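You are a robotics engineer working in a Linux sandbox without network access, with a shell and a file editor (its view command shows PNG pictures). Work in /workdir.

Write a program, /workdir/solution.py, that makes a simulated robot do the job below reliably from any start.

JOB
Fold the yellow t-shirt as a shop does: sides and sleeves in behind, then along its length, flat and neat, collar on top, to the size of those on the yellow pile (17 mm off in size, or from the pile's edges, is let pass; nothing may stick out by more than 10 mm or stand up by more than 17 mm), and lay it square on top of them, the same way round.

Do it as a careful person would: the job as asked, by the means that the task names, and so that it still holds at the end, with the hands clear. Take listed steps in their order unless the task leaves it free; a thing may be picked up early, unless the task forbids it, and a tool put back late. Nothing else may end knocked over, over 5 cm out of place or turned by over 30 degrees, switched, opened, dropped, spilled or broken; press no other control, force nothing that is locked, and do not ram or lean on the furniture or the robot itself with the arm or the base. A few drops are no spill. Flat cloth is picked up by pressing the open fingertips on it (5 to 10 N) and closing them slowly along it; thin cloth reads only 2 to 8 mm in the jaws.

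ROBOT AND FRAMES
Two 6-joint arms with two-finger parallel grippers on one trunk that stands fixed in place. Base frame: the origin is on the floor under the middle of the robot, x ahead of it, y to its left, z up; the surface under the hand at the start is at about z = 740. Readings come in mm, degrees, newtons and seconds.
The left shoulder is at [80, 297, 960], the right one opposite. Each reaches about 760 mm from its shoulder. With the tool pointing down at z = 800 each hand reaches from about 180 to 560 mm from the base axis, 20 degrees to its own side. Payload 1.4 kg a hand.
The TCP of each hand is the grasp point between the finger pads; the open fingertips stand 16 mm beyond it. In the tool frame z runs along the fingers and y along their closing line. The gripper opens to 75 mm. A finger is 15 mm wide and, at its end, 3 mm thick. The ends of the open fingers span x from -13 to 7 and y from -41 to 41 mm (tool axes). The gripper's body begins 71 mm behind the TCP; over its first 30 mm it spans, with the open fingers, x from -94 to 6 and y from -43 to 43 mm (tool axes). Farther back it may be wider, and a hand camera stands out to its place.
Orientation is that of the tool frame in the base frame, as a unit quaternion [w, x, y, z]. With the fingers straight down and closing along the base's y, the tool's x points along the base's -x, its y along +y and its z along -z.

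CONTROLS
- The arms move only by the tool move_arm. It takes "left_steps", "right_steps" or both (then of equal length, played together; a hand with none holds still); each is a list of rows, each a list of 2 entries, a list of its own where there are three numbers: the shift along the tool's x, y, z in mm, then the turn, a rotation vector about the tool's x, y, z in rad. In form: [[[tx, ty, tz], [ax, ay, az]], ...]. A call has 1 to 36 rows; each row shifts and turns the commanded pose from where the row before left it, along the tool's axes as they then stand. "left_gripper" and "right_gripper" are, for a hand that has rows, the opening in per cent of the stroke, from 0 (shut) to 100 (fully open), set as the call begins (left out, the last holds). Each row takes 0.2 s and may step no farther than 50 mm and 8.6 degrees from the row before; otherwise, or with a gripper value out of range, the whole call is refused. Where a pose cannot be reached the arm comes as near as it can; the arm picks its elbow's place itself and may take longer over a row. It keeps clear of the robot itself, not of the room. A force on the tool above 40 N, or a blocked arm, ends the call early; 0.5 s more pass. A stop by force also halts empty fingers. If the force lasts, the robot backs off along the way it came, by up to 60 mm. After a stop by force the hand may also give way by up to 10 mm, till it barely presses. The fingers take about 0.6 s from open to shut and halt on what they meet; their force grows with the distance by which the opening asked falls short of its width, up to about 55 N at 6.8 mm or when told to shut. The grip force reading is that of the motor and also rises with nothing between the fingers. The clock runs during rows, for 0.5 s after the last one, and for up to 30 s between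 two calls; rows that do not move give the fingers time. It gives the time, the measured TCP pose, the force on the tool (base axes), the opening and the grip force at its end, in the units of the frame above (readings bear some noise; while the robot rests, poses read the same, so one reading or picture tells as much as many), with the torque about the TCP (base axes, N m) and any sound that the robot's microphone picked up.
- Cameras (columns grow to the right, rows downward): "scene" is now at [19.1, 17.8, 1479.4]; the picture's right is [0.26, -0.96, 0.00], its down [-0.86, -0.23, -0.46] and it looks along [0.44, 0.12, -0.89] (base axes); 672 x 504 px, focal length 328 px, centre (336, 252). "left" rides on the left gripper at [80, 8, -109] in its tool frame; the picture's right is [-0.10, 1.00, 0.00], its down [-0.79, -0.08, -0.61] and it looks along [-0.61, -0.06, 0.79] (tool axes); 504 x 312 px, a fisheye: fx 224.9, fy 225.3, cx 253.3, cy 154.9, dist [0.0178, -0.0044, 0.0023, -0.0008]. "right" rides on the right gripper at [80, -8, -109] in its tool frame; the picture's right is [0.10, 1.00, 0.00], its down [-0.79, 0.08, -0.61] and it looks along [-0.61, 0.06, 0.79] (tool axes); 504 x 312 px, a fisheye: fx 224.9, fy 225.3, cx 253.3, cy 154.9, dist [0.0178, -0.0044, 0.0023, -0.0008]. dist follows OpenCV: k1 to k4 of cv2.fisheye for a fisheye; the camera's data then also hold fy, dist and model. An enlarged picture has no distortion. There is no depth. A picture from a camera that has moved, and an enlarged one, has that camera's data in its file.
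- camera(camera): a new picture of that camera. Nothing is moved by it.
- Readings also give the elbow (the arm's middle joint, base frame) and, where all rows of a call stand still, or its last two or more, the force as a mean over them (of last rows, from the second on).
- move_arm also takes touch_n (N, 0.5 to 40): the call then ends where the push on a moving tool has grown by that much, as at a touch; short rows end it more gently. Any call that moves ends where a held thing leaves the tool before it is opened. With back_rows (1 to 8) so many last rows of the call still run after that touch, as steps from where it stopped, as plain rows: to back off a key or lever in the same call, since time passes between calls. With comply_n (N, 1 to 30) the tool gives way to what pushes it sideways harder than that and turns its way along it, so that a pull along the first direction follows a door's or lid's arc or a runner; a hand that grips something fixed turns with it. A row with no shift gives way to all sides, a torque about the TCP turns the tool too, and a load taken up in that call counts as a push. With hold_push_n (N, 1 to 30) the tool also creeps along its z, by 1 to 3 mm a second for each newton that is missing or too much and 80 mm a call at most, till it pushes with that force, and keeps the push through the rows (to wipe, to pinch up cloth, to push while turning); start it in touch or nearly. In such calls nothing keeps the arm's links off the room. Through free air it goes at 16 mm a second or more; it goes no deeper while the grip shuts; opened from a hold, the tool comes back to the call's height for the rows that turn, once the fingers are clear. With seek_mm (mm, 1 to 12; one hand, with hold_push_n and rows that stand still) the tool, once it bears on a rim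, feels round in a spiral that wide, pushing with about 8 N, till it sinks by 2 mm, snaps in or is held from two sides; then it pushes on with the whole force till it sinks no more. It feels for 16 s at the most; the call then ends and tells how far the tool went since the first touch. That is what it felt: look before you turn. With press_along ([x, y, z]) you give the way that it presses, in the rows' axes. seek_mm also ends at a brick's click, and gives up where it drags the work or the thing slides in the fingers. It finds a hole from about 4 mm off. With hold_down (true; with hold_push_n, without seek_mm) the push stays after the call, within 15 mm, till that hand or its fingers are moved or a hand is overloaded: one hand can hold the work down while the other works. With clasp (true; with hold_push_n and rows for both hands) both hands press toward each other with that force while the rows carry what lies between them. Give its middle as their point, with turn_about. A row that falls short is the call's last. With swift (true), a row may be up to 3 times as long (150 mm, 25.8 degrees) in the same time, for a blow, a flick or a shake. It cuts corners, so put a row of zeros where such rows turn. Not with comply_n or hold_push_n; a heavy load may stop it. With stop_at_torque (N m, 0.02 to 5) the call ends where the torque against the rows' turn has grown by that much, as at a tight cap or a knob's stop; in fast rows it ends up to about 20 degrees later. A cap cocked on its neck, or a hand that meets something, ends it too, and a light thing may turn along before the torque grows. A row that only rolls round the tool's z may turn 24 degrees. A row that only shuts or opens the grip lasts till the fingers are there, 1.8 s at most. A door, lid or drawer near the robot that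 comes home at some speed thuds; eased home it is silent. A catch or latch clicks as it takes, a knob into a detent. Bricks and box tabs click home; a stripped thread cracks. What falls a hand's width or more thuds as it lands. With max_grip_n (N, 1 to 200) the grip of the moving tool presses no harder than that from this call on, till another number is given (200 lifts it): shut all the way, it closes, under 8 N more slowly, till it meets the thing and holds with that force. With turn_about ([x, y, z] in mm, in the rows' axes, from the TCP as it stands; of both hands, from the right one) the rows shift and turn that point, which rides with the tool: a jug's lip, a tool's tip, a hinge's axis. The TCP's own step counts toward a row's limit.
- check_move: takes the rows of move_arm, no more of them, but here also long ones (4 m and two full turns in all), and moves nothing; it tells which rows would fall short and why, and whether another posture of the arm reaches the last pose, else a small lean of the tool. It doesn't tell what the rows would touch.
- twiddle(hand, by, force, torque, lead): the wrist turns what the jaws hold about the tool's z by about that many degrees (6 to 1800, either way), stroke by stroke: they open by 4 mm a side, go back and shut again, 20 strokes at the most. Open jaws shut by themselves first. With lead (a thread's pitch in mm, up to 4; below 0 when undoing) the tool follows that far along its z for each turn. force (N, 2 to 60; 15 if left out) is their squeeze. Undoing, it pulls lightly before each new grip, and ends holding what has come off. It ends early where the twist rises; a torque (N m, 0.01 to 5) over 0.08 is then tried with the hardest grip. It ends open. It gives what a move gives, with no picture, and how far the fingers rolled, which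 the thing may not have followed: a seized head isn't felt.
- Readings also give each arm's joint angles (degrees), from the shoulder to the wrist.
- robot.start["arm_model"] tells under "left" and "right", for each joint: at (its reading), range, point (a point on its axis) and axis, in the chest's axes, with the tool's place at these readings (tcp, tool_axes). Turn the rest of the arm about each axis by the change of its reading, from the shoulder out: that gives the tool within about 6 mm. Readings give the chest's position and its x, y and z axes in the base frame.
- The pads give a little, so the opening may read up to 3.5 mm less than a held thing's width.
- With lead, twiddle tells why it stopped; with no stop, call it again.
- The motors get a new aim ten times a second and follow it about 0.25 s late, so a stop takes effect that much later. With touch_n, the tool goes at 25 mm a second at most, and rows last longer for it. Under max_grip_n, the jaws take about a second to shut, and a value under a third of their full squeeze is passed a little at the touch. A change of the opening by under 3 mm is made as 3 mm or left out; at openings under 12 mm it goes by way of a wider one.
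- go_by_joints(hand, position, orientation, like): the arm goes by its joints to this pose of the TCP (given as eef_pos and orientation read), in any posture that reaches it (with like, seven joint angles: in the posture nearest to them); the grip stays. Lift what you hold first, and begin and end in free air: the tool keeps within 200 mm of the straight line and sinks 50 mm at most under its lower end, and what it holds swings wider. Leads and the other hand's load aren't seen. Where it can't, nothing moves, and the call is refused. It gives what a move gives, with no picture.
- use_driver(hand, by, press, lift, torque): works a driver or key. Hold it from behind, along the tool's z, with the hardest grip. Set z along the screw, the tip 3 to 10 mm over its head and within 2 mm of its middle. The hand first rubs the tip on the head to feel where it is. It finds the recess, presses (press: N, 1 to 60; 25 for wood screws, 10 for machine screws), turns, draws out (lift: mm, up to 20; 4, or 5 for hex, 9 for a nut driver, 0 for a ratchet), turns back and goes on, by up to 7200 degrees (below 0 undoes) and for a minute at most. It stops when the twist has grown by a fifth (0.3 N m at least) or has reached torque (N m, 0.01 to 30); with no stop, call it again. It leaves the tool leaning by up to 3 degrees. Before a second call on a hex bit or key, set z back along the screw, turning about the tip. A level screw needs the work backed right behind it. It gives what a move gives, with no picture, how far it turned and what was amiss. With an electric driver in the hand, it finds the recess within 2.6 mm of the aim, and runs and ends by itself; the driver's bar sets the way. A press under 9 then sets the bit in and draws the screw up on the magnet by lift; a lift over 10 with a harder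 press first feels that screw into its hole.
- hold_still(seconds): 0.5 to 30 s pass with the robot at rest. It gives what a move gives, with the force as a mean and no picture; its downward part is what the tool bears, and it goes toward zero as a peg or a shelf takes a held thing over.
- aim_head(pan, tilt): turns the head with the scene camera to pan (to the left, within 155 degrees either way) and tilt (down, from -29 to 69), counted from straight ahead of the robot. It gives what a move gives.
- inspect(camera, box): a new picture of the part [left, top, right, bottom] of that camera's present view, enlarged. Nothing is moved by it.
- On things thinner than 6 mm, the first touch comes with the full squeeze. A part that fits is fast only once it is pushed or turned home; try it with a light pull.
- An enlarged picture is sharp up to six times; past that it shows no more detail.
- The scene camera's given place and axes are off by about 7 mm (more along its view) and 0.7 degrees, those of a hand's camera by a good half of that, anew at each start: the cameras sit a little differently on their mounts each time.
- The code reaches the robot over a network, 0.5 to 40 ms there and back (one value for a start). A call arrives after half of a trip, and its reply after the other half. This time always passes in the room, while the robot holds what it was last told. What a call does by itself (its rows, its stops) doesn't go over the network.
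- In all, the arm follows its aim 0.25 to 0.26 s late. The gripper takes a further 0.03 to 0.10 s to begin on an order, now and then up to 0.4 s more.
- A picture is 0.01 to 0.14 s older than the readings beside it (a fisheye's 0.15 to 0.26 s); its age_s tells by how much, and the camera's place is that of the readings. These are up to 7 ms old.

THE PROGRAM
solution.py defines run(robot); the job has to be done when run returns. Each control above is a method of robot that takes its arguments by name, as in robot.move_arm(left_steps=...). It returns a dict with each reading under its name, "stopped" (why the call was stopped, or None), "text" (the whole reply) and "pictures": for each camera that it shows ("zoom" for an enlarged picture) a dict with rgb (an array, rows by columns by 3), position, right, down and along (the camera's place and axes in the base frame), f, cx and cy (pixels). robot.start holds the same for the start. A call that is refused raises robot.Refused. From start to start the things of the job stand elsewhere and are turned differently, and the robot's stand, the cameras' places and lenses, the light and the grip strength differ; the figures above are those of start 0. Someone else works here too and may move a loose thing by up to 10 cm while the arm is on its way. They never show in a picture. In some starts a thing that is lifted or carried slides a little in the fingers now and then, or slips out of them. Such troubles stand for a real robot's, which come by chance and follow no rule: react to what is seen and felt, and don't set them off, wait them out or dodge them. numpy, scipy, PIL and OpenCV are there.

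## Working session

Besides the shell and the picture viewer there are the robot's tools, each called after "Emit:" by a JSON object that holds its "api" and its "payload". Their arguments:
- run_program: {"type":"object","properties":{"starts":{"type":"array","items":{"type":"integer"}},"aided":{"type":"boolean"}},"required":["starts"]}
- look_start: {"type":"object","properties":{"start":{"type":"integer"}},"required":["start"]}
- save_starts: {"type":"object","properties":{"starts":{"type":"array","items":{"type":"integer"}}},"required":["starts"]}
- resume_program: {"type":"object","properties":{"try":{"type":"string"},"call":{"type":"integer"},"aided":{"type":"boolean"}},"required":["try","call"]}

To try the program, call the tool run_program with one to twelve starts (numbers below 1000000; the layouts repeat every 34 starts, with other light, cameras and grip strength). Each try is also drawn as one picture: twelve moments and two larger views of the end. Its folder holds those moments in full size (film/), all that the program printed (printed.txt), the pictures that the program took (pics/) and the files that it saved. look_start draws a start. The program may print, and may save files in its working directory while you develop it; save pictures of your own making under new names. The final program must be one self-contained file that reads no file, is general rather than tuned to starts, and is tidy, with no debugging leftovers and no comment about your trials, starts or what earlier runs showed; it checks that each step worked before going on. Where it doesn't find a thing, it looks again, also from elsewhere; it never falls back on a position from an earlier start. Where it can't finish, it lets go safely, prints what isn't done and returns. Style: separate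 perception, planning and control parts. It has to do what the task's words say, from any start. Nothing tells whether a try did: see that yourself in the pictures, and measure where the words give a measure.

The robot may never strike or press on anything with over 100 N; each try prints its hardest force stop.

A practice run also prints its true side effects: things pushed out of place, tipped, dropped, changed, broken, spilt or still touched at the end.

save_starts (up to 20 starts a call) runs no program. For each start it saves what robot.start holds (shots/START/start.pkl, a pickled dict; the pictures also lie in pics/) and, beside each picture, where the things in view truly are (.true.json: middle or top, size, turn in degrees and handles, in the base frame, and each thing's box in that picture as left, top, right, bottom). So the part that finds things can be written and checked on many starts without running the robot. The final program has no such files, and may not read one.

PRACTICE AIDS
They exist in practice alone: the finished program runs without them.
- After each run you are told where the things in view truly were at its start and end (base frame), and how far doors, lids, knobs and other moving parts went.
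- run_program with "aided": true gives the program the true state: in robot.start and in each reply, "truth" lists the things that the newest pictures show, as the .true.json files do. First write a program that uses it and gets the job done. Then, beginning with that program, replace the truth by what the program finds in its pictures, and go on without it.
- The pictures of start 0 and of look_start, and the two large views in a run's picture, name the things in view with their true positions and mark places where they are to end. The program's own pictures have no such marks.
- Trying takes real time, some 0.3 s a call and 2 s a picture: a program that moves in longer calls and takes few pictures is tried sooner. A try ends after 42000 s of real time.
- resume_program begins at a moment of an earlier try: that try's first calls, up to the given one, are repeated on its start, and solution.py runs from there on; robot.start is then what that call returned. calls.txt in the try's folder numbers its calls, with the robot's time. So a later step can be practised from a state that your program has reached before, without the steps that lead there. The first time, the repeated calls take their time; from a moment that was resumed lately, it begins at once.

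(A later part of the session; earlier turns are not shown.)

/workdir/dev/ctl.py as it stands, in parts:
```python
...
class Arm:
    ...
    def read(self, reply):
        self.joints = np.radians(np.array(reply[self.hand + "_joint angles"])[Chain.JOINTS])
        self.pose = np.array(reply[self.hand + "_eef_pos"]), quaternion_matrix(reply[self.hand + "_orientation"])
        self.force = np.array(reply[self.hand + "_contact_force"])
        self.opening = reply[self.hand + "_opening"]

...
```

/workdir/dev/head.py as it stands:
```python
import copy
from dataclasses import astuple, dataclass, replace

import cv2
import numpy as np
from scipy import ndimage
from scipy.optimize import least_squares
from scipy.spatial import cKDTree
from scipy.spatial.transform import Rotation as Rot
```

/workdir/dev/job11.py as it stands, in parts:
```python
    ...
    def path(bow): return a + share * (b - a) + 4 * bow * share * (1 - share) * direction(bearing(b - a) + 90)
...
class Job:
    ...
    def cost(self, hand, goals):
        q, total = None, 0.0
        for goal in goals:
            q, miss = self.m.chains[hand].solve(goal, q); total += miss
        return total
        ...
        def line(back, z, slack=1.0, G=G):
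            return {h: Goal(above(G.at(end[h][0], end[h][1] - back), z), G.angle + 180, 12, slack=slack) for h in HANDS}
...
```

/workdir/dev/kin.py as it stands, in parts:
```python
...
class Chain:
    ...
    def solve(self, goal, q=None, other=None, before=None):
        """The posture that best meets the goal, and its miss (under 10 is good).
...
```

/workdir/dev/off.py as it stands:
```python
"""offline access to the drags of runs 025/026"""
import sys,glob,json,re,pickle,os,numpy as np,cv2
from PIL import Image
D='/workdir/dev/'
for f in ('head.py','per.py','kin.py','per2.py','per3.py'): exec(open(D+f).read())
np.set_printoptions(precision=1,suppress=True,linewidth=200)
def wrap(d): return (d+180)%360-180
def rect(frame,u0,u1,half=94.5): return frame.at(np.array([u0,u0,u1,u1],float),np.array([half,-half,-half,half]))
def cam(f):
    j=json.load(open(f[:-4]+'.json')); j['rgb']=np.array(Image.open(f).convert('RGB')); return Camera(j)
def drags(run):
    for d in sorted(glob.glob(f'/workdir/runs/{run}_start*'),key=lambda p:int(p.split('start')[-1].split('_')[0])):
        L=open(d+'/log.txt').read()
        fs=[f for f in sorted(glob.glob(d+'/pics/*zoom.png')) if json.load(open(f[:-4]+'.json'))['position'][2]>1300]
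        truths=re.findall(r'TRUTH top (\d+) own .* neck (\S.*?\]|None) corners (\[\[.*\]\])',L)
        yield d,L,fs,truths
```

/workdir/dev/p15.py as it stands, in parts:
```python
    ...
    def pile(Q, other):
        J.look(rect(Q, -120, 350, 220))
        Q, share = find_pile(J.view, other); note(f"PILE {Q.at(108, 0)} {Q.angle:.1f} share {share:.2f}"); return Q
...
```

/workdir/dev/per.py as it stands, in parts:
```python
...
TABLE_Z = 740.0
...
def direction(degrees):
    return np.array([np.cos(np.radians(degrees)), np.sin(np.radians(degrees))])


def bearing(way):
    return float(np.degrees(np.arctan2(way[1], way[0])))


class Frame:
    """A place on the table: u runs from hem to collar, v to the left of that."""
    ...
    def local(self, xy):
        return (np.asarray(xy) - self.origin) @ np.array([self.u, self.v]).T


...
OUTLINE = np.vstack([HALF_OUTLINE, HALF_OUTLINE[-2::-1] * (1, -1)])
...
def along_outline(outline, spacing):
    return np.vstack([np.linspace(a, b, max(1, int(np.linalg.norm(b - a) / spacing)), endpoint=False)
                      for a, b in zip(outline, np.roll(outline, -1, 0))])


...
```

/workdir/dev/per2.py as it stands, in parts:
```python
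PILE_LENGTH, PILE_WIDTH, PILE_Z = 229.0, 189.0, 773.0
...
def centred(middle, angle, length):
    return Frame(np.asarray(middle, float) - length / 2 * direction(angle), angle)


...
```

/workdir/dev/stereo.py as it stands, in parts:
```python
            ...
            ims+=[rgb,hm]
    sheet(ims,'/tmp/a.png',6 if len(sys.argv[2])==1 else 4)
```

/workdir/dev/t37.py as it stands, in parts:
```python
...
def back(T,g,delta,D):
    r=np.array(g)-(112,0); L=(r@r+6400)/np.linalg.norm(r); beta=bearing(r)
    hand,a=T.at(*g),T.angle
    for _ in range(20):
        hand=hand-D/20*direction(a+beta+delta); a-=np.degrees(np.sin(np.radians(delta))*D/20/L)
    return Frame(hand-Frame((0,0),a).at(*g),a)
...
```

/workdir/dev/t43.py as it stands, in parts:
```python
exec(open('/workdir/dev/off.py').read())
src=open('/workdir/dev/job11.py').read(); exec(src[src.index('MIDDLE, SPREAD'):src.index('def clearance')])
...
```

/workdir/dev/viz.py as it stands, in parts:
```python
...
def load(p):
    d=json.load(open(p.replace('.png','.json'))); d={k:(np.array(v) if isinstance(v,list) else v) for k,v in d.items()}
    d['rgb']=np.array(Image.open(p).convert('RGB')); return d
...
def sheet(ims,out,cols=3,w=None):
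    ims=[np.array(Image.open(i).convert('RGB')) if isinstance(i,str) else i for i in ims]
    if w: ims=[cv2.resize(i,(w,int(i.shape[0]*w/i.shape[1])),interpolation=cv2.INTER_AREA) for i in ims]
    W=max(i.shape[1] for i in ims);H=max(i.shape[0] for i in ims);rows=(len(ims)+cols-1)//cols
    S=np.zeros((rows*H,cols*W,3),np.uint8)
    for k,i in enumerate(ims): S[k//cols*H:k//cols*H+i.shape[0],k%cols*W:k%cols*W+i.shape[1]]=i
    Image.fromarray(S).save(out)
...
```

```bash
cd /workdir/dev; cat stereo.py | head -70; cat > t46.py <<'E'
exec(open('/workdir/dev/off.py').read())
from viz import sheet
ims=[]
for d,L,fs,tr in drags('026'):
    o,a,z,shots=pickle.load(open(d+'/survey_6.pkl','rb'))
    for s in shots:
        i=cv2.resize(s['rgb'],(420,int(420*s['rgb'].shape[0]/s['rgb'].shape[1])),interpolation=cv2.INTER_AREA); i=cv2.copyMakeBorder(i,0,max(0,330-len(i)),0,0,0)[:330]; cv2.putText(i,d[-3:],(3,14),0,.5,(255,255,255),2); ims.append(i)
    print(d[-3:],Frame(o,a).local(s['position'][:2]),s['position'][2],s['rgb'].shape)
sheet(ims,'/tmp/a.png',4)
E
python3 t46.py
```

```text
"""stereo.py RUN name [starts]: true top view and height map from the survey pair"""
import sys,glob,pickle,re,os,numpy as np,cv2
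exec(open('/workdir/dev/head.py').read()); exec(open('/workdir/dev/per.py').read())
from viz import sheet
def cam(d):
    c=Camera.__new__(Camera); c.__dict__.update(d); return c
from viz import load
def heights(path):
    o,a,z0,shots=pickle.load(open(path,'rb')); P=Frame(o,a); hands=list(map(cam,shots)); d=os.path.dirname(path); z0+=745
    zooms=[load(f) for f in sorted(glob.glob(d+'/pics/*zoom.png'))]
    k=[i for i,z in enumerate(zooms) if z['rgb'].shape==hands[0].rgb.shape and (z['rgb']==hands[0].rgb).all()][0]
    cands=[Camera(z) for z in zooms[:k] if z['position'][2]>1400][-2:]
    S=min(cands[::-1],key=lambda c:round(np.linalg.norm(c.project(np.r_[P.at(112,0),z0])-(336,252))/60))
    scene,S,hands=S,hands[0],hands[1:]
    u,v=np.arange(270,-40,-1.0),np.arange(140,-140,-1.0); xy=P.at(*np.meshgrid(u,v,indexing='ij'))
    def top(c,im,z):
        px=c.project(np.dstack([xy,np.broadcast_to(z,xy.shape[:2])])).astype(np.float32); return cv2.remap(im,px[...,0],px[...,1],cv2.INTER_LINEAR)
    def tex(c):
        g=np.log(c.rgb[...,:2].astype(np.float32).sum(2)+20); g=cv2.GaussianBlur(g,(0,0),1.0)-cv2.GaussianBlur(g,(0,0),5)
        return g/np.sqrt(cv2.GaussianBlur(g*g,(0,0),6)+2e-5)*cv2.erode((c.rgb.max(2)>62).astype(np.uint8),np.ones((9,9),np.uint8))
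    ts=tex(S); base=top(S,ts,z0); out=[]
    for B in hands:
        tb=tex(B); im=top(B,tb,z0); M=[]
        for r in range(50,265,12):
            for c in range(50,232,12):
                sc=cv2.matchTemplate(im[r-46:r+46,c-46:c+46],base[r-12:r+12,c-12:c+12],cv2.TM_CCOEFF_NORMED); _,m,_,(x,y)=cv2.minMaxLoc(sc)
                if m>0.5: M.append((*P.at(u[r],v[c]),*P.at(u[r]-(y-34),v[c]-(x-34))))
        M=np.array(M).reshape(-1,4); piv=np.r_[P.at(112,0),z0]
        rs=np.c_[M[:,:2],np.full(len(M),z0)]-S.position; rb=np.c_[M[:,2:],np.full(len(M),z0)]-B.position; rb=rb@B.axes
        def res(x):
            C=B.moved(x*[1,1,1,.01,.01,.01],piv); w=rb@C.axes.T; n=np.cross(rs,w); n/=np.linalg.norm(n,axis=1,keepdims=True)
            d=C.position-S.position; t=(np.cross(d,w)*n).sum(1)/(np.cross(rs,w)*n).sum(1); z=S.position[2]+t*rs[:,2]
            rob=lambda e:np.sign(e)*fs*np.sqrt(np.log1p((e/fs)**2))
            return np.r_[rob(n@d/0.5*90/np.linalg.norm(d)),rob((z-z0)/60),x/[4,4,4,.6,.6,.6]]
        x=np.zeros(6)
        for fs in (3,1.5,0.7): x=least_squares(res,x).x
        out.append((B.moved(x*[1,1,1,.01,.01,.01],piv),tb,(np.abs(res(x)[:len(M)])<2).sum()))
    zs=z0+np.arange(-45,50,1.25)
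    def ncc(x,y,s=3.5):
        f=lambda t:cv2.GaussianBlur(t,(0,0),s); return f(x*y)/np.sqrt(f(x*x)*f(y*y)+1e-2)
    Vs=[np.array([ncc(top(S,ts,z),top(B,tb,z)) for z in zs]) for B,tb,_ in out]
    sh=0; V=Vs[0]; cost=(1-V).astype(np.float32); tot=np.zeros_like(cost)
    for ax in (1,2):
        for fl in (1,-1):
            c=np.moveaxis(cost,ax,0)[::fl]; L=c.copy()
                p=L[i-1]; m=p.min(0); q=np.minimum(p,m+3.0); q[1:]=np.minimum(q[1:],p[:-1]+.15); q[:-1]=np.minimum(q[:-1],p[1:]+.15); L[i]+=q-m
            tot+=np.moveaxis(L[::fl],0,ax)
    k=tot.argmin(0); Z=cv2.medianBlur(zs[k].astype(np.float32),5); conf=np.take_along_axis(V,k[None],0)[0]
    return P,Z,conf,top(scene,scene.rgb,z0),u,v
if __name__=='__main__':
    runs=sorted(glob.glob(f'/workdir/runs/{sys.argv[1]}_start*'),key=lambda p:int(p.split('start')[-1]))
    if len(sys.argv)>3: runs=[r for r in runs if r.split('start')[-1] in sys.argv[3].split(',')]
    ims=[]
    for r in runs:
        for name in sys.argv[2].split(','):
            f=f'{r}/survey_{name}.pkl'
            if not os.path.exists(f): continue
            if not os.path.exists(f+'.h'): P,Z,conf,rgb,u,v=heights(f); pickle.dump((Z,conf,rgb),open(f+'.h','wb'))
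            Z,conf,rgb=pickle.load(open(f+'.h','rb')); rgb=rgb.copy()
            ok=(cv2.GaussianBlur(conf,(0,0),3)>0.25); med=np.median(Z[90:230,80:200])
            hm=cv2.applyColorMap(np.clip((Z-med+25)*255/50,0,255).astype(np.uint8),cv2.COLORMAP_JET)[...,::-1].copy(); hm[~ok]=60
            for t in (rgb,hm): cv2.putText(t,f"{r.split('start')[-1]}:{name} med {med:.0f}",(3,14),0,.5,(255,255,255),1)
            ims+=[rgb,hm]
    sheet(ims,'/tmp/a.png',6 if len(sys.argv[2])==1 else 4)
462 [  9.8 -55.1] 1045.0799847010207 (504, 504, 3)
508 [ 17.  -60.6] 1052.8612840158773 (504, 504, 3)
534 [ -1.2 -54.4] 1031.37456839983 (504, 504, 3)
551 [ 32.  -55.6] 1051.5202524429992 (504, 504, 3)
590 [ 26.7 -59.7] 1058.9823356391828 (504, 504, 3)
637 [ 37.2 -57.3] 1059.7926251746755 (504, 504, 3)
651 [  0.  -78.7] 1010.5624587226304 (504, 504, 3)
696 [  8.4 -48.2] 1045.930410049782 (504, 504, 3)
731 [ 25.8 -55.7] 1068.395037800769 (504, 504, 3)
751 [ 29.9 -57.4] 1058.2797275527703 (504, 504, 3)
804 [ 36.9 -52.4] 1058.7103429421359 (504, 504, 3)
844 [ 30.  -54.7] 1058.9919674044993 (504, 504, 3)
```

View /tmp/a.png

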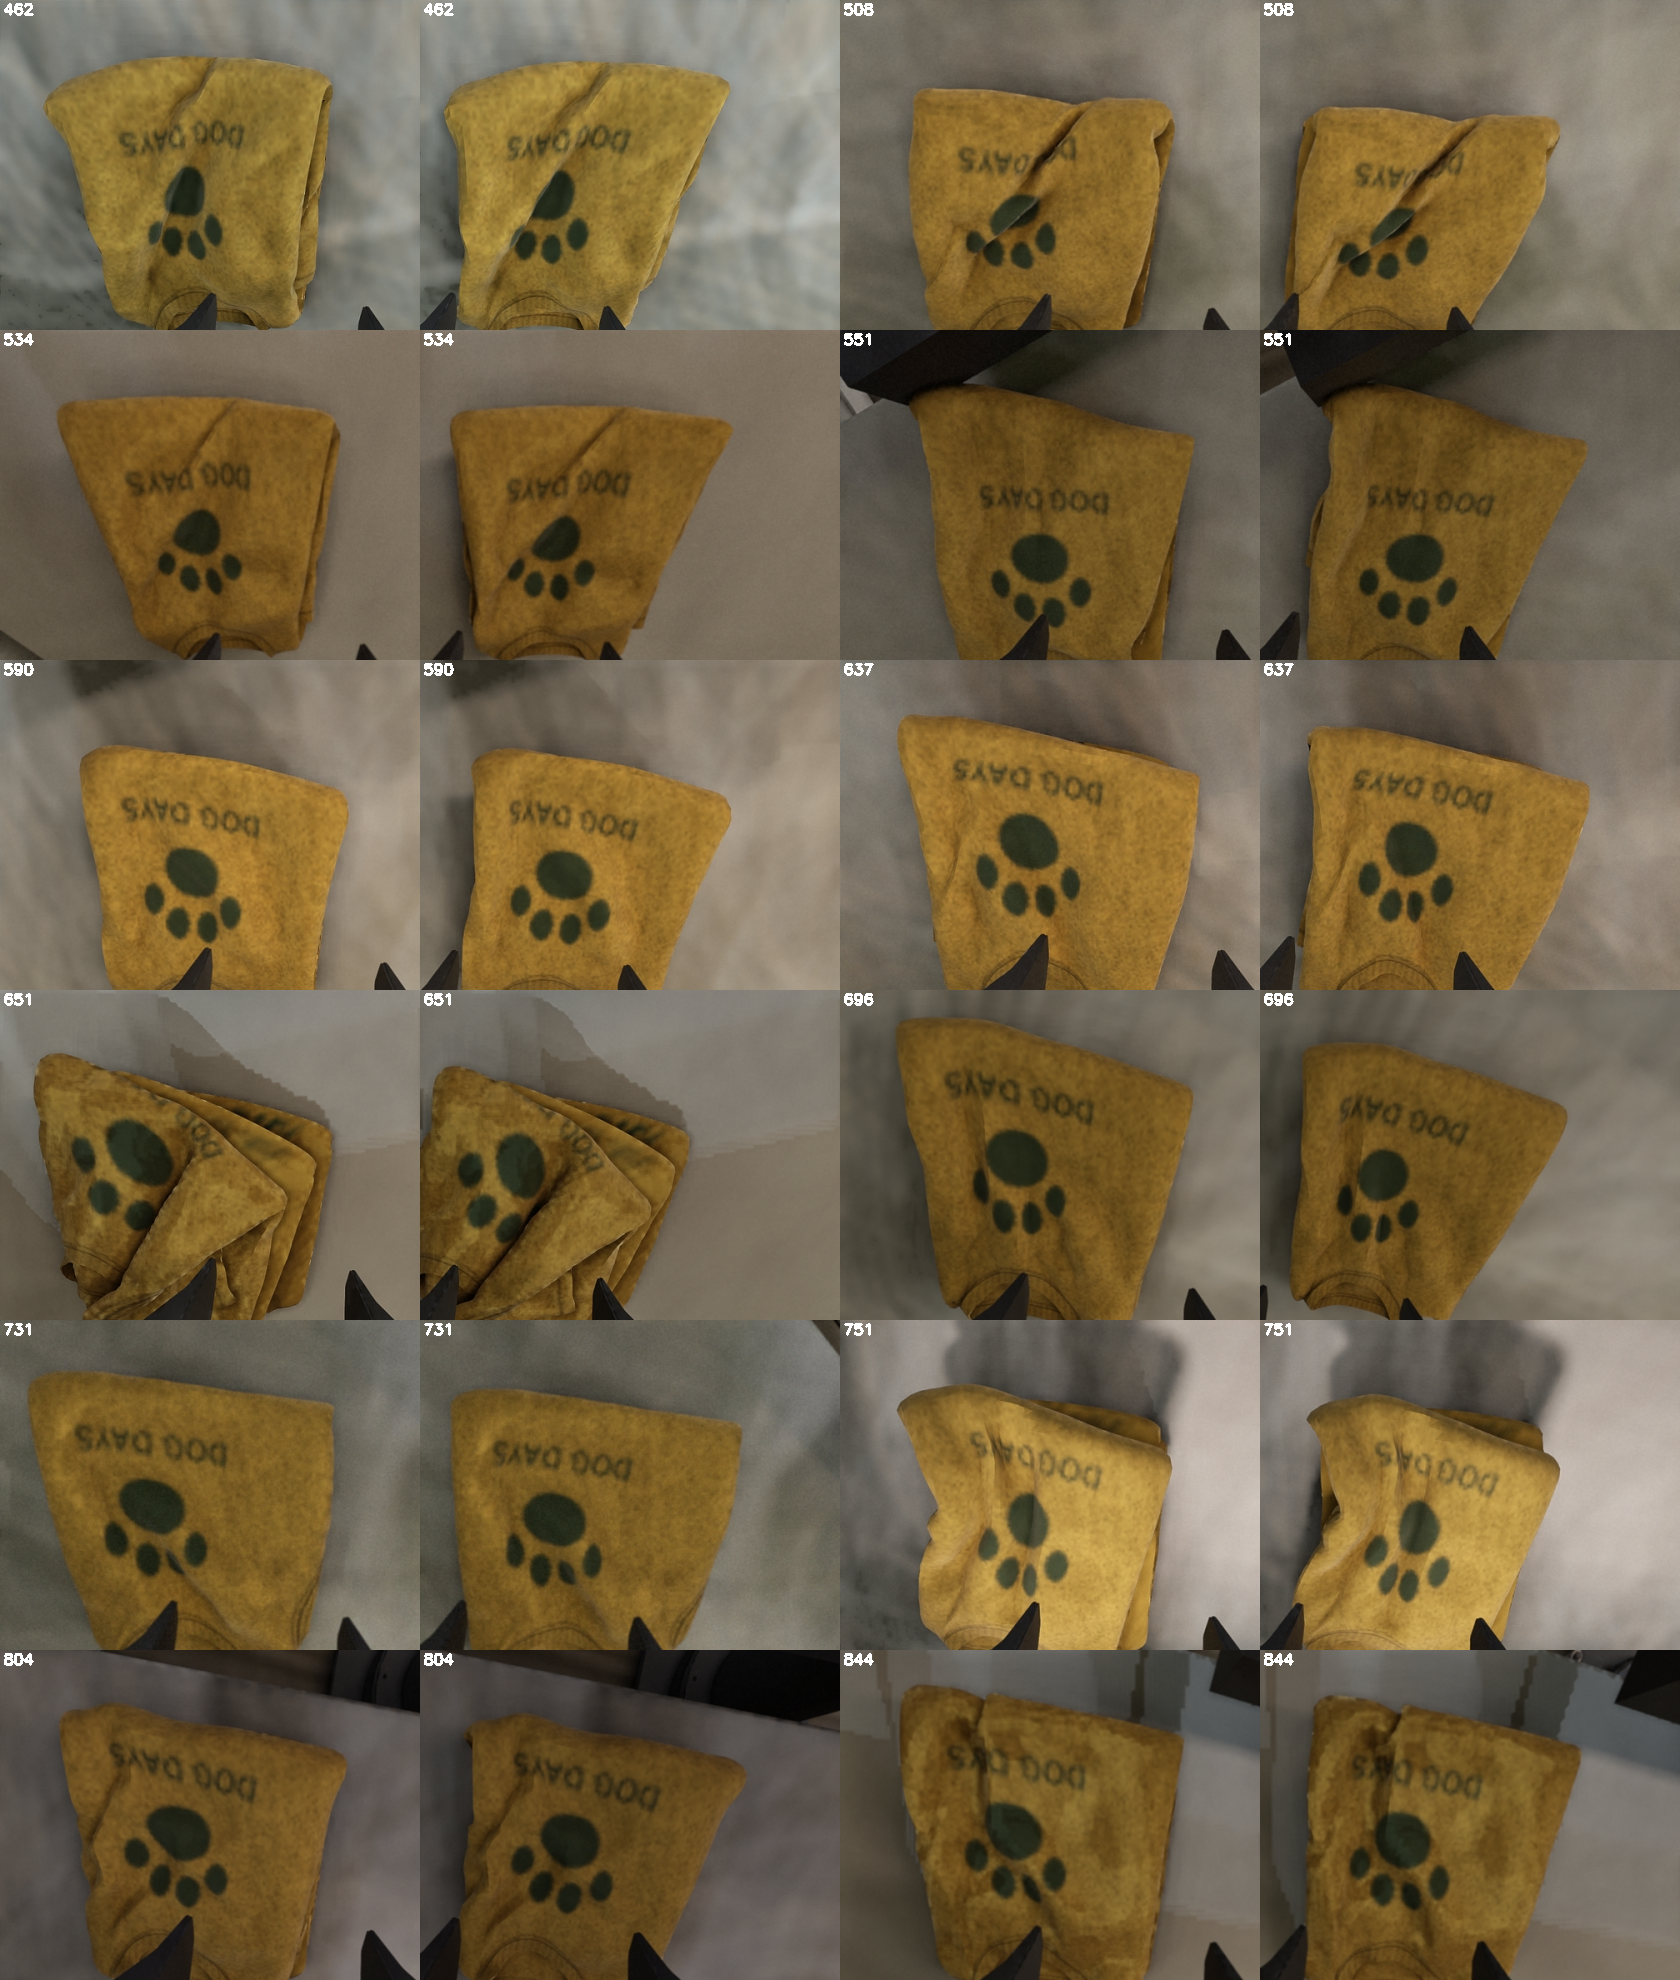

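```bash
cd /workdir/dev
cat t37.py | head -20; for r in 025 026; do for d in /workdir/runs/${r}_start*; do echo ${d##*/} $(grep -E "got \[.*edge" $d/log.txt | head -1) $(grep "stage at" $d/log.txt | cut -c1-50) $(grep -E "^7:" $d/log.txt | grep -oE "shift.*left" ) $(grep -A1 "\[shut\]" $d/log.txt | grep -oE "o=.*"| tr '\n' ' '); done; done
```

```text
exec(open('/workdir/solution.py').read())
import json
piles={11:(409,-442,-17),24:(532,-420,-20)}
for s in range(34):
    t=json.load(open(f'/workdir/shots/{s}/pics/000_scene.true.json'))['things']
    f=[x for x in t if 'folded' in x['name']]
    if f: f=max(f,key=lambda x:x['centre'][2]); piles[s]=(*f['centre'][:2],f['yaw']+90)
base=np.array([60,-300.])
def back(T,g,delta,D):
    r=np.array(g)-(112,0); L=(r@r+6400)/np.linalg.norm(r); beta=bearing(r)
    hand,a=T.at(*g),T.angle
    for _ in range(20):
        hand=hand-D/20*direction(a+beta+delta); a-=np.degrees(np.sin(np.radians(delta))*D/20/L)
    return Frame(hand-Frame((0,0),a).at(*g),a)
def gap(S,T):
    a=along_outline(rect(S,0,225),8); l=T.local(a)-(112,0); d=np.abs(l)-(114,94); return np.where(d.max(1)<0,d.max(1),np.linalg.norm(np.maximum(d,0),axis=1)).min()
if __name__=='__main__':
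  for s,(x,y,a) in sorted(piles.items(),key=lambda p:p[1][0]):
    T=centred((x,y),a,225); out=f'{s:2d} {x:4.0f} {y:5.0f} {a:4.0f} '
    K=centred((420,25),22,225)
025_start126 got [150.4 -61. ] edge -86.0 at 155.47571947217983 stage at 155 got 150 span 176 turn -54 to [324.4 shift [-4. 5.8] 2.0 left o=6.0 o=6.2
025_start166 got [139.3 -61.6] edge -87.0 at 143.7848375136612 stage at 144 got 139 span 131 turn -48 to [259.6 shift [-0. 5.1] 3.2 left o=5.8 o=6.5
025_start202 got [ 50.5 -66.5] edge -93.0 at 48.507728879750516 stage at 49 got 50 span 197 turn -33 to [169.3 - shift [12. 8.5] 1.8 left o=6.7 o=6.5
025_start206 got [152.7 -67.5] edge -89.0 at 160.0 stage at 160 got 153 span 330 turn -29 to [ 570. shift [ 3. 19.9] -2.4 left o=6.6 o=6.3
025_start257 got [137.7 -62.6] edge -88.0 at 131.31964028110872 stage at 131 got 138 span 450 turn -15 to [ 545. shift [16.2 34.5] -12.0 left o=6.1 o=4.9
025_start272 got [143.9 -60.4] edge -87.0 at 139.5452974391426 stage at 140 got 144 span 158 turn -3 to [ 427.3 shift [ 8.9 13.2] 1.8 left o=9.7 o=6.6
025_start311 got [127.3 -60.5] edge -88.0 at 131.3695525129574 stage at 131 got 127 span 520 turn -23 to [ 530. shift [27.4 32.7] -5.6 left o=6.1 o=5.5
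025_start354 got [142.2 -64.4] edge -81.0 at 146.24691581449827 stage at 146 got 142 span 182 turn -23 to [ 420. shift [-5. 32.] -3.0 left o=3.2 o=7.2
025_start390 got [106.7 -69.5] edge -92.0 at 102.49651133233581 stage at 102 got 107 span 323 turn 30 to [ 546.8 shift [34.5 46.3] -16.9 left o=8.6 o=8.2
025_start425 got [112.5 -63.3] edge -88.17358223248188 at 108.17358223248188 stage at 108 got 112 span 232 turn -4 to [ 416.5 shift [13. 20.5] -7.0 left o=6.0 o=6.2
025_start44 got [133. -65.4] edge -89.0 at 130.8249836585928 stage at 131 got 133 span 38 turn 10 to [351.4 - shift [-1. 0.5] 2.9 left o=6.3 o=7.5
025_start88 got [136.9 -56.5] edge -82.57040396119439 at 138.5704039611944 stage at 139 got 137 span 127 turn -42 to [275.5 shift [-1. 16.3] 2.2 left o=7.0 o=8.1
026_start462 got [127. -60.1] edge -85.91365397785768 at 124.08634602214232 stage at 124 got 127 span 134 turn -38 to [254.3 shift [-1. 5.5] 0.6 left o=9.0 o=6.3
026_start508 got [ 93.1 -62.6] edge -88.0 at 95.11425351520913 stage at 95 got 93 span 182 turn -36 to [220.1 - shift [-1. 3.6] 0.3 left o=7.3 o=6.7
026_start534 got [159. -60.7] edge -90.0 at 156.86148243519915 stage at 157 got 159 span 168 turn -50 to [304.1 shift [ -7. -10.] 4.7 left o=6.8 o=6.0
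026_start551 got [159.4 -58.1] edge -81.20062299238703 at 150.20062299238703 stage at 150 got 159 span 455 turn -55 to [ 508. shift [-7. 12.8] 1.6 left o=7.1 o=6.5
026_start590 got [128.1 -60.4] edge -87.0 at 134.53997564426172 stage at 135 got 128 span 311 turn 0 to [ 519.4 shift [15. 16.8] -4.9 left o=6.8 o=6.1
026_start637 got [131.2 -75. ] edge -100.0 at 129.03390200469255 stage at 129 got 131 span 336 turn -2 to [ 517.6 shift [ 4. 13.3] -3.0 left o=8.2 o=6.2
026_start651 got [125.2 -66.6] edge -89.0 at 132.4242921107387 stage at 132 got 125 span 509 turn -20 to [ 525. shift [ 6. 21.6] -0.5 left o=6.6 o=3.5
026_start696 got [ 93.2 -69. ] edge -92.0 at 98.18109504062576 stage at 98 got 93 span 310 turn 29 to [ 530. - shift [ 9.9 21.3] -3.4 left o=5.7 o=5.8
026_start731 got [107.8 -69.3] edge -95.20104684800543 at 104.79895315199457 stage at 105 got 108 span 249 turn 8 to [ 402.5 shift [ 9. 10.8] -1.6 left o=7.4 o=6.5
026_start751 got [127.7 -63.5] edge -89.0 at 123.40759813307665 stage at 123 got 128 span 265 turn 1 to [ 474.2 shift [10. 1.5] 4.2 left o=6.5 o=5.8
026_start804 got [147.9 -62.8] edge -90.0 at 148.85420781349046 stage at 149 got 148 span 252 turn -25 to [ 477. shift [6. 2.3] 3.3 left o=5.6 o=5.2
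026_start844 got [119.5 -64.3] edge -91.15363827128756 at 122.84636172871244 stage at 123 got 120 span 363 turn -21 to [ 431. shift [2. 5.5] 2.3 left o=6.4 o=5.9
```

```bash
cd /workdir/dev; cat > f3.py <<'E'

# ---------------------------------------------------------------- planning: the ways of the cloth

SHIRT_LENGTH = 432.0
MIDDLE, SPREAD = 112.0, 80.0               # of the folded shirt: the u of its middle, and its radius of gyration
CORNER_GRIP = np.array([50.0, -70.0])      # where it is held to be drawn onto the pile
TAIL = np.array([200.0, 68.0])             # the point across from there, which trails behind
HOLD_OFFSET = np.array([-17.0, 9.0])       # the hanging cloth lies as if it were held this far from the pinch


def above(xy, height=0.0):
    return np.r_[xy, TABLE_Z + height]


def between(a, b, shift, turn):
    """The spread shirt's frame part of the way from a to b."""
    middle = a.at(SHIRT_LENGTH / 2, 0) + shift * (b.at(SHIRT_LENGTH / 2, 0) - a.at(SHIRT_LENGTH / 2, 0))
    return centred(middle, a.angle + turn * (b.angle - a.angle), SHIRT_LENGTH)


def turning_frames(start, end, pile, count=6, diagonal=-42.0):
    """The spread shirt's places while it is turned: it is shifted mostly along the held diagonal, clear of the pile."""
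    angles = np.linspace(start.angle, end.angle, count + 1)
    ease = [np.outer(direction(a), direction(a)) + 0.12 * np.eye(2) for a in (angles[1:] + angles[:-1]) / 2 + diagonal]
    middles = np.tile(start.at(SHIRT_LENGTH / 2, 0), (count + 1, 1))
    rim, edge = cKDTree(along_outline(pile, 10)), along_outline(OUTLINE, 10).T
    for i in range(1, count + 1):
        pull = np.linalg.solve(sum(ease[i - 1:]), end.at(SHIRT_LENGTH / 2, 0) - middles[i - 1])
        middles[i] = middles[i - 1] + ease[i - 1] @ pull
        for _ in range(20 * (i < count)):
            if rim.query(centred(middles[i], angles[i], SHIRT_LENGTH).at(*edge))[0].min() > 30:
                break
            middles[i, 1] += 6
    return [centred(middle, angle, SHIRT_LENGTH) for middle, angle in zip(middles, angles)]


def trailing_angle(start, end, angle, length=240.0):
    """The way that a thing lies after its front was towed in a straight line."""
    off = np.radians(wrap(angle - bearing(end - start)))
    return angle + np.degrees(2 * np.arctan(np.tan(off / 2) * np.exp(-np.linalg.norm(end - start) / length)) - off)


def arc_frame(start, end, share):
    """The frame that far along the one steady curve which leads from start to end."""
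    turn, chord = wrap(end.angle - start.angle), end.origin - start.origin
    length = share * np.linalg.norm(chord) * np.sinc(share * turn / 360) / np.sinc(turn / 360)
    return Frame(start.origin + length * direction(bearing(chord) + turn * (share - 1) / 2), start.angle + share * turn)


def pull_point(start, end, v=-55.0):
    """Where along the line v the folded shirt has to be pulled to follow that curve."""
    turn, chord = wrap(end.angle - start.angle), end.at(MIDDLE, 0) - start.at(MIDDLE, 0)
    way = direction(bearing(chord) - start.angle - turn / 2)
    lever = SPREAD ** 2 * np.radians(turn) / (np.linalg.norm(chord) + 1e-6)
    return float(np.clip(MIDDLE + lever * way[1] + (v + lever * way[0]) * way[0] / min(way[1], -0.05), 45, 160))


def gap_between(a, b):
    """The room between two folded shirts, below zero where they overlap."""
    beyond = np.abs(b.local(a.at(*FOLDED_RIM.T)) - (MIDDLE, 0)) - (PILE_LENGTH / 2, PILE_WIDTH / 2)
    return np.where(beyond.max(1) < 0, beyond.max(1), np.linalg.norm(np.maximum(beyond, 0), axis=1)).min()


class Tow:
    """Steers the folded shirt onto the pile by its lifted near right corner, the tail following like a trailer."""

    TOP, LOW = 100.0, 58.0       # heights of the hand over the table: on the way, and at the end
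    SHARES = np.linspace(0, 1, 25)
    BOWS = np.array([(a, b) for a in np.arange(-150, 151, 15.0) for b in np.arange(-180, 91, 10.0)])

    def __init__(self, end, grip, base):
        self.goal, self.tail_goal, self.base = end.at(*grip), end.at(*TAIL), base
        self.length, self.diagonal = np.linalg.norm(TAIL - grip), bearing(TAIL - grip)
        self.back = direction(end.angle + self.diagonal)

    def left(self, hand):
        return np.linalg.norm(hand - self.goal, axis=-1)

    def height(self, left):
        return np.interp(left, (10, 22, 36, 54, 54 + self.TOP - 99.9, 280, 330, 410), (self.LOW, 76, 96, 100, self.TOP, self.TOP, 76, 24))

    def trail(self, paths, tail, drift=True):
        """Where the tail is at each point of the hand's paths. The lifted corner turns the shirt a little on its own."""
        tails, left = [np.broadcast_to(tail, paths[:, 0].shape)], self.left(paths)
        rise = self.height(left) - np.interp(left, (15, 190), (52, -18))
        reach = np.sqrt(self.length ** 2 - rise ** 2)
        turns = drift * np.radians(np.interp(left[:, 1:], (170, 210), (-2.5, -12))) * np.linalg.norm(np.diff(paths, axis=1), axis=2) / reach[:, 1:]
        for i in range(1, paths.shape[1]):
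            way = tails[-1] - paths[:, i]
            angle = np.arctan2(way[:, 1], way[:, 0]) + turns[:, i - 1]
            distance = np.minimum(reach[:, i], np.linalg.norm(way, axis=1))
            tails.append(paths[:, i] + distance[:, None] * np.c_[np.cos(angle), np.sin(angle)])
        return np.stack(tails, 1)

    def steer(self, hand, tail):
        """The hand's path that best brings the tail to its place, and its cost."""
        s, chord = self.SHARES[:, None], self.goal - hand
        bows = self.BOWS * min(np.linalg.norm(chord) / 250, 1) ** 0.5
        offsets = 3 * s * (1 - s) * (bows[:, None, :1] * (1 - s) + bows[:, None, 1:] * s)
        paths = hand + s * chord + offsets * direction(bearing(chord) - 90)
        tails, steps = self.trail(paths, tail), np.diff(paths, axis=1)
        ahead = paths[:, :-1] - tails[:, :-1]
        slip = wrap(np.degrees(np.arctan2(steps[..., 1], steps[..., 0]) - np.arctan2(ahead[..., 1], ahead[..., 0])))
        allowed = np.interp(self.left(paths[:, 1:]), (10, 50), (5, 30))
        strain = ((slip + 8) / 22) ** 2 + (np.maximum(slip - allowed, 0) / 6) ** 2 + (np.maximum(-slip - 60, 0) / 6) ** 2
        overreach = np.maximum(np.linalg.norm(paths - self.base, axis=2).max(1) - 560, 0)
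        miss = (tails[:, -1] - self.tail_goal) @ (self.back[::-1] * (-1, 1))
        costs = (miss / 3.5) ** 2 + (strain * np.linalg.norm(steps, axis=2)).sum(1) / 150 + (overreach / 8) ** 2
        self.debug = miss[costs.argmin()], slip[costs.argmin(), ::4], bows[costs.argmin()], overreach[costs.argmin()]
        return paths[costs.argmin()], float(costs.min())

    def angles(self, path, tail):
        """How the hand is to turn along its path."""
        ways = self.trail(path[None], tail, drift=False)[0] - path
        angles = np.degrees(np.unwrap(np.arctan2(ways[:, 1], ways[:, 0])))
        return angles - self.diagonal + self.SHARES * (bearing(self.back) - angles[-1])


def plan_staging(start, end, base):
    """Where the folded shirt is to be put before it is drawn onto the pile; None if it lies well as it is."""
    tow = Tow(end, CORNER_GRIP + HOLD_OFFSET, base)

    def tow_cost(frame):
        return tow.steer(frame.at(*CORNER_GRIP), frame.at(*TAIL))[1]

    plans = [(tow_cost(start) - 3, None)] if gap_between(start, end) > 8 else []
    for turn in range(-10, 71, 10):
        for way in range(30, 101, 7):
            for distance in range(200, 400, 10):
                hand = tow.goal + distance * direction(end.angle + way)
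                frame = Frame(hand - Frame((0, 0), end.angle + turn).at(*CORNER_GRIP), end.angle + turn)
                if gap_between(frame, end) > 22 and all(gap_between(arc_frame(start, frame, share), end) > 14 for share in (0.7, 0.8, 0.9)):
                    at = pull_point(start, frame)
                    overreach = max(np.linalg.norm(frame.at(at, -55) - base) - 570, 0)
                    near_edge = max(230 - frame.rectangle(0, 225)[:, 0].min(), 0)
                    plans.append((tow_cost(frame) + (overreach / 12) ** 2 + near_edge / 10 + (at in (45, 160)), frame))
                    break
    return min(plans, key=lambda plan: plan[0])


def misfit(shift, turn):
    """How far the worst edge of the folded shirt lies from the pile's, if it is off by this shift and turn."""
    return np.abs(shift) + np.abs(np.radians(turn))[..., None] * (0.9 * PILE_WIDTH / 2, 0.9 * PILE_LENGTH / 2)


def plan_nudge(shift, turn):
    """The side, the place along it and the pull (u, v) that best undo this shift and turn, and the misfit then left."""
    plans = []
    lengths = np.arange(0, 61, 1.0)
    for side in (1, -1):
        for at in range(50, 176, 5):
            lever = np.array([at - MIDDLE, 60 * side])
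            for slant in np.linspace(0, 1, 6):
                way = direction(90 * side + slant * wrap(bearing(lever) - 90 * side))
                spin = (lever[0] * way[1] - lever[1] * way[0]) / SPREAD ** 2
                left = misfit(shift + lengths[:, None] * way, turn + np.degrees(spin * lengths))
                best = (np.linalg.norm(left, ord=4, axis=1) + 0.03 * lengths).argmin()
                pull = lengths[best] * (way + spin * lever[::-1] * (-1, 1))
                plans.append((np.linalg.norm(left[best], ord=4), side, at, pull, np.degrees(spin * lengths[best])))
    return min(plans, key=lambda plan: plan[0])
E
cat > t47.py <<'E'
exec(open('/workdir/dev/off.py').read())
Frame.rectangle=lambda self,a,b,h=94.5: rect(self,a,b,h)
FOLDED_RIM=along_outline(rect(Frame((0,0),0),0,225),8)
exec(open('/workdir/dev/f3.py').read())
piles={11:(409,-442,-17),24:(532,-420,-20)}
for s in range(34):
    t=json.load(open(f'/workdir/shots/{s}/pics/000_scene.true.json'))['things']
    f=[x for x in t if 'folded' in x['name']]
    if f: f=max(f,key=lambda x:x['centre'][2]); piles[s]=(*f['centre'][:2],f['yaw']+90)
base=np.array([60,-300.])
if __name__=='__main__':
  import time
  for s,(x,y,a) in sorted(piles.items(),key=lambda p:p[1][0]):
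    T=centred((x,y),a,228); K=centred((410,55),25,228); t0=time.time()
    c,S=plan_staging(K,T,base); o=f'{s:2d} {x:4.0f} {y:5.0f} {a:4.0f} cost {c:4.1f} '
    if S is not None:
        u=pull_point(K,S); o+=f'grip {T.local(S.at(*CORNER_GRIP))-(114,0)} turn {S.angle-T.angle:.0f} u {u:.0f} R {np.linalg.norm(S.at(u,-55)-base):.0f} gap {gap_between(S,T):.0f}'
    S=S or K; tow=Tow(T,CORNER_GRIP+HOLD_OFFSET,base); tow.steer(S.at(*CORNER_GRIP),S.at(*TAIL)); print(o,*[np.round(x) for x in tow.debug],round(time.time()-t0,1))
E
python3 t47.py
```

```text
14  275  -351    3 cost  0.3 grip [182.5 137.6] turn 20 u 112 R 461 gap 31 -1.0 [-26. -16.  -9.  -5.  -3.  -1.] [0. 0.] 0.0 0.5
26  308  -332   14 cost  0.1  2.0 [ 31.  22.  13.   1. -12. -24.] [ -75. -130.] 0.0 0.5
 7  309  -401  -27 cost  0.3 grip [182.5 137.6] turn 20 u 141 R 570 gap 31 -1.0 [-26. -16.  -9.  -5.  -3.  -1.] [0. 0.] 0.0 0.5
21  310  -425  -20 cost  0.3 grip [182.5 137.6] turn 20 u 135 R 555 gap 31 -1.0 [-26. -16.  -9.  -5.  -3.  -1.] [0. 0.] 0.0 0.4
28  313  -513    6 cost  0.3 grip [182.5 137.6] turn 20 u 103 R 462 gap 31 -1.0 [-26. -16.  -9.  -5.  -3.  -1.] [0. 0.] 0.0 0.4
10  317  -292   30 cost -1.7  -1.0 [ 6.  9. 10. 10.  7.  4.] [  0. -10.] 0.0 0.4
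13  319  -362   -2 cost  0.3 grip [182.5 137.6] turn 20 u 128 R 527 gap 31 -1.0 [-26. -16.  -9.  -5.  -3.  -1.] [0. 0.] 0.0 0.5
33  321  -425  -24 cost  0.3 grip [174.6 131.6] turn 30 u 129 R 553 gap 22 0.0 [-21. -19. -16. -15. -13. -10.] [-30. -10.] 0.0 0.5
 6  324  -461   28 cost -0.1  1.0 [21. 18. 15. 10.  5. -4.] [-30. -70.] 0.0 0.4
22  328  -383    3 cost  0.3 grip [182.5 137.6] turn 20 u 120 R 513 gap 31 -1.0 [-26. -16.  -9.  -5.  -3.  -1.] [0. 0.] 0.0 0.4
29  337  -453   -1 cost  0.3 grip [182.5 137.6] turn 20 u 119 R 523 gap 31 -1.0 [-26. -16.  -9.  -5.  -3.  -1.] [0. 0.] 0.0 0.4
25  354  -352  -14 cost  0.5 grip [174.6 131.6] turn 30 u 133 R 575 gap 22 0.0 [-21. -19. -16. -15. -13. -10.] [-30. -10.] 0.0 0.4
15  363  -464   18 cost  0.3 grip [182.5 137.6] turn 20 u 96 R 466 gap 31 -1.0 [-26. -16.  -9.  -5.  -3.  -1.] [0. 0.] 0.0 0.4
23  363  -329    2 cost  0.3 grip [174.6 131.6] turn 30 u 122 R 549 gap 22 0.0 [-21. -19. -16. -15. -13. -10.] [-30. -10.] 0.0 0.5
31  364  -472   26 cost  0.3 grip [182.5 137.6] turn 20 u 78 R 421 gap 31 -1.0 [-26. -16.  -9.  -5.  -3.  -1.] [0. 0.] 0.0 0.5
12  365  -348  -20 cost  2.0 grip [149.2 161.3] turn 50 u 121 R 564 gap 25 -0.0 [ -5. -11. -20. -28. -35. -37.] [-105.  -90.] 0.0 0.5
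 0  367  -370   20 cost  0.3 grip [182.5 137.6] turn 20 u 101 R 490 gap 31 -1.0 [-26. -16.  -9.  -5.  -3.  -1.] [0. 0.] 0.0 0.5
 9  368  -305   12 cost  0.3 grip [182.5 137.6] turn 20 u 132 R 565 gap 31 -1.0 [-26. -16.  -9.  -5.  -3.  -1.] [0. 0.] 0.0 0.5
 3  370  -378    6 cost  0.3 grip [182.5 137.6] turn 20 u 125 R 553 gap 31 -1.0 [-26. -16.  -9.  -5.  -3.  -1.] [0. 0.] 0.0 0.5
 5  370  -526  -18 cost  1.0 grip [156.4 168.2] turn 40 u 116 R 571 gap 31 -0.0 [ -1.  -8. -16. -22. -27. -28.] [-90. -70.] 0.0 0.4
17  371  -486   28 cost  0.3 grip [182.5 137.6] turn 20 u 75 R 416 gap 31 -1.0 [-26. -16.  -9.  -5.  -3.  -1.] [0. 0.] 0.0 0.4
 1  373  -417    1 cost  0.3 grip [182.5 137.6] turn 20 u 126 R 563 gap 31 -1.0 [-26. -16.  -9.  -5.  -3.  -1.] [0. 0.] 0.0 0.4
19  380  -452  -28 cost  3.0 grip [149.2 161.3] turn 60 u 111 R 572 gap 26 0.0 [-12. -16. -24. -34. -41. -42.] [-120. -100.] 0.0 0.4
 8  395  -349    0 cost  1.0 grip [156.4 168.2] turn 40 u 117 R 560 gap 31 -0.0 [ -1.  -8. -16. -22. -27. -28.] [-90. -70.] 0.0 0.4
18  396  -285    4 cost  2.0 grip [149.2 161.3] turn 50 u 100 R 545 gap 25 -0.0 [ -5. -11. -20. -28. -35. -37.] [-105.  -90.] 0.0 0.4
 2  404  -302  -13 cost  4.2 grip [107.8 172.1] turn 50 u 124 R 573 gap 24 1.0 [ 13.   2. -13. -32. -46. -48.] [-150. -140.] 0.0 0.4
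27  406  -446    0 cost  0.3 grip [174.6 131.6] turn 30 u 117 R 572 gap 22 0.0 [-21. -19. -16. -15. -13. -10.] [-30. -10.] 0.0 0.4
11  409  -442  -17 cost  3.0 grip [149.2 161.3] turn 60 u 105 R 569 gap 26 0.0 [-12. -16. -24. -34. -41. -42.] [-120. -100.] 0.0 0.4
 4  422  -376   16 cost  0.3 grip [174.6 131.6] turn 30 u 106 R 542 gap 22 0.0 [-21. -19. -16. -15. -13. -10.] [-30. -10.] 0.0 0.4
32  452  -307  -12 cost  7.0 grip [107.8 172.1] turn 70 u 103 R 581 gap 22 1.0 [ -6.  -8. -17. -35. -54. -58.] [-150. -180.] 0.0 0.4
16  479  -476   14 cost  0.5 grip [156.4 168.2] turn 30 u 107 R 566 gap 30 -0.0 [ -1.  -4.  -8. -13. -20. -25.] [-60. -70.] 0.0 0.4
30  484  -344  -20 cost 39.5 grip [ 46.2 142.5] turn 0 u 160 R 627 gap 24 6.0 [ 53.  47.  33.   9. -25. -49.] [ -59. -176.] 0.0 0.4
20  526  -349  -16 cost 76.3 grip [ 46.2 142.5] turn 0 u 160 R 662 gap 24 6.0 [ 53.  47.  33.   9. -25. -49.] [ -59. -176.] 0.0 0.4
24  532  -420  -20 cost 91.3 grip [ 46.2 142.5] turn 0 u 160 R 673 gap 24 6.0 [ 53.  47.  33.   9. -25. -49.] [ -59. -176.] 4.0 0.4
```

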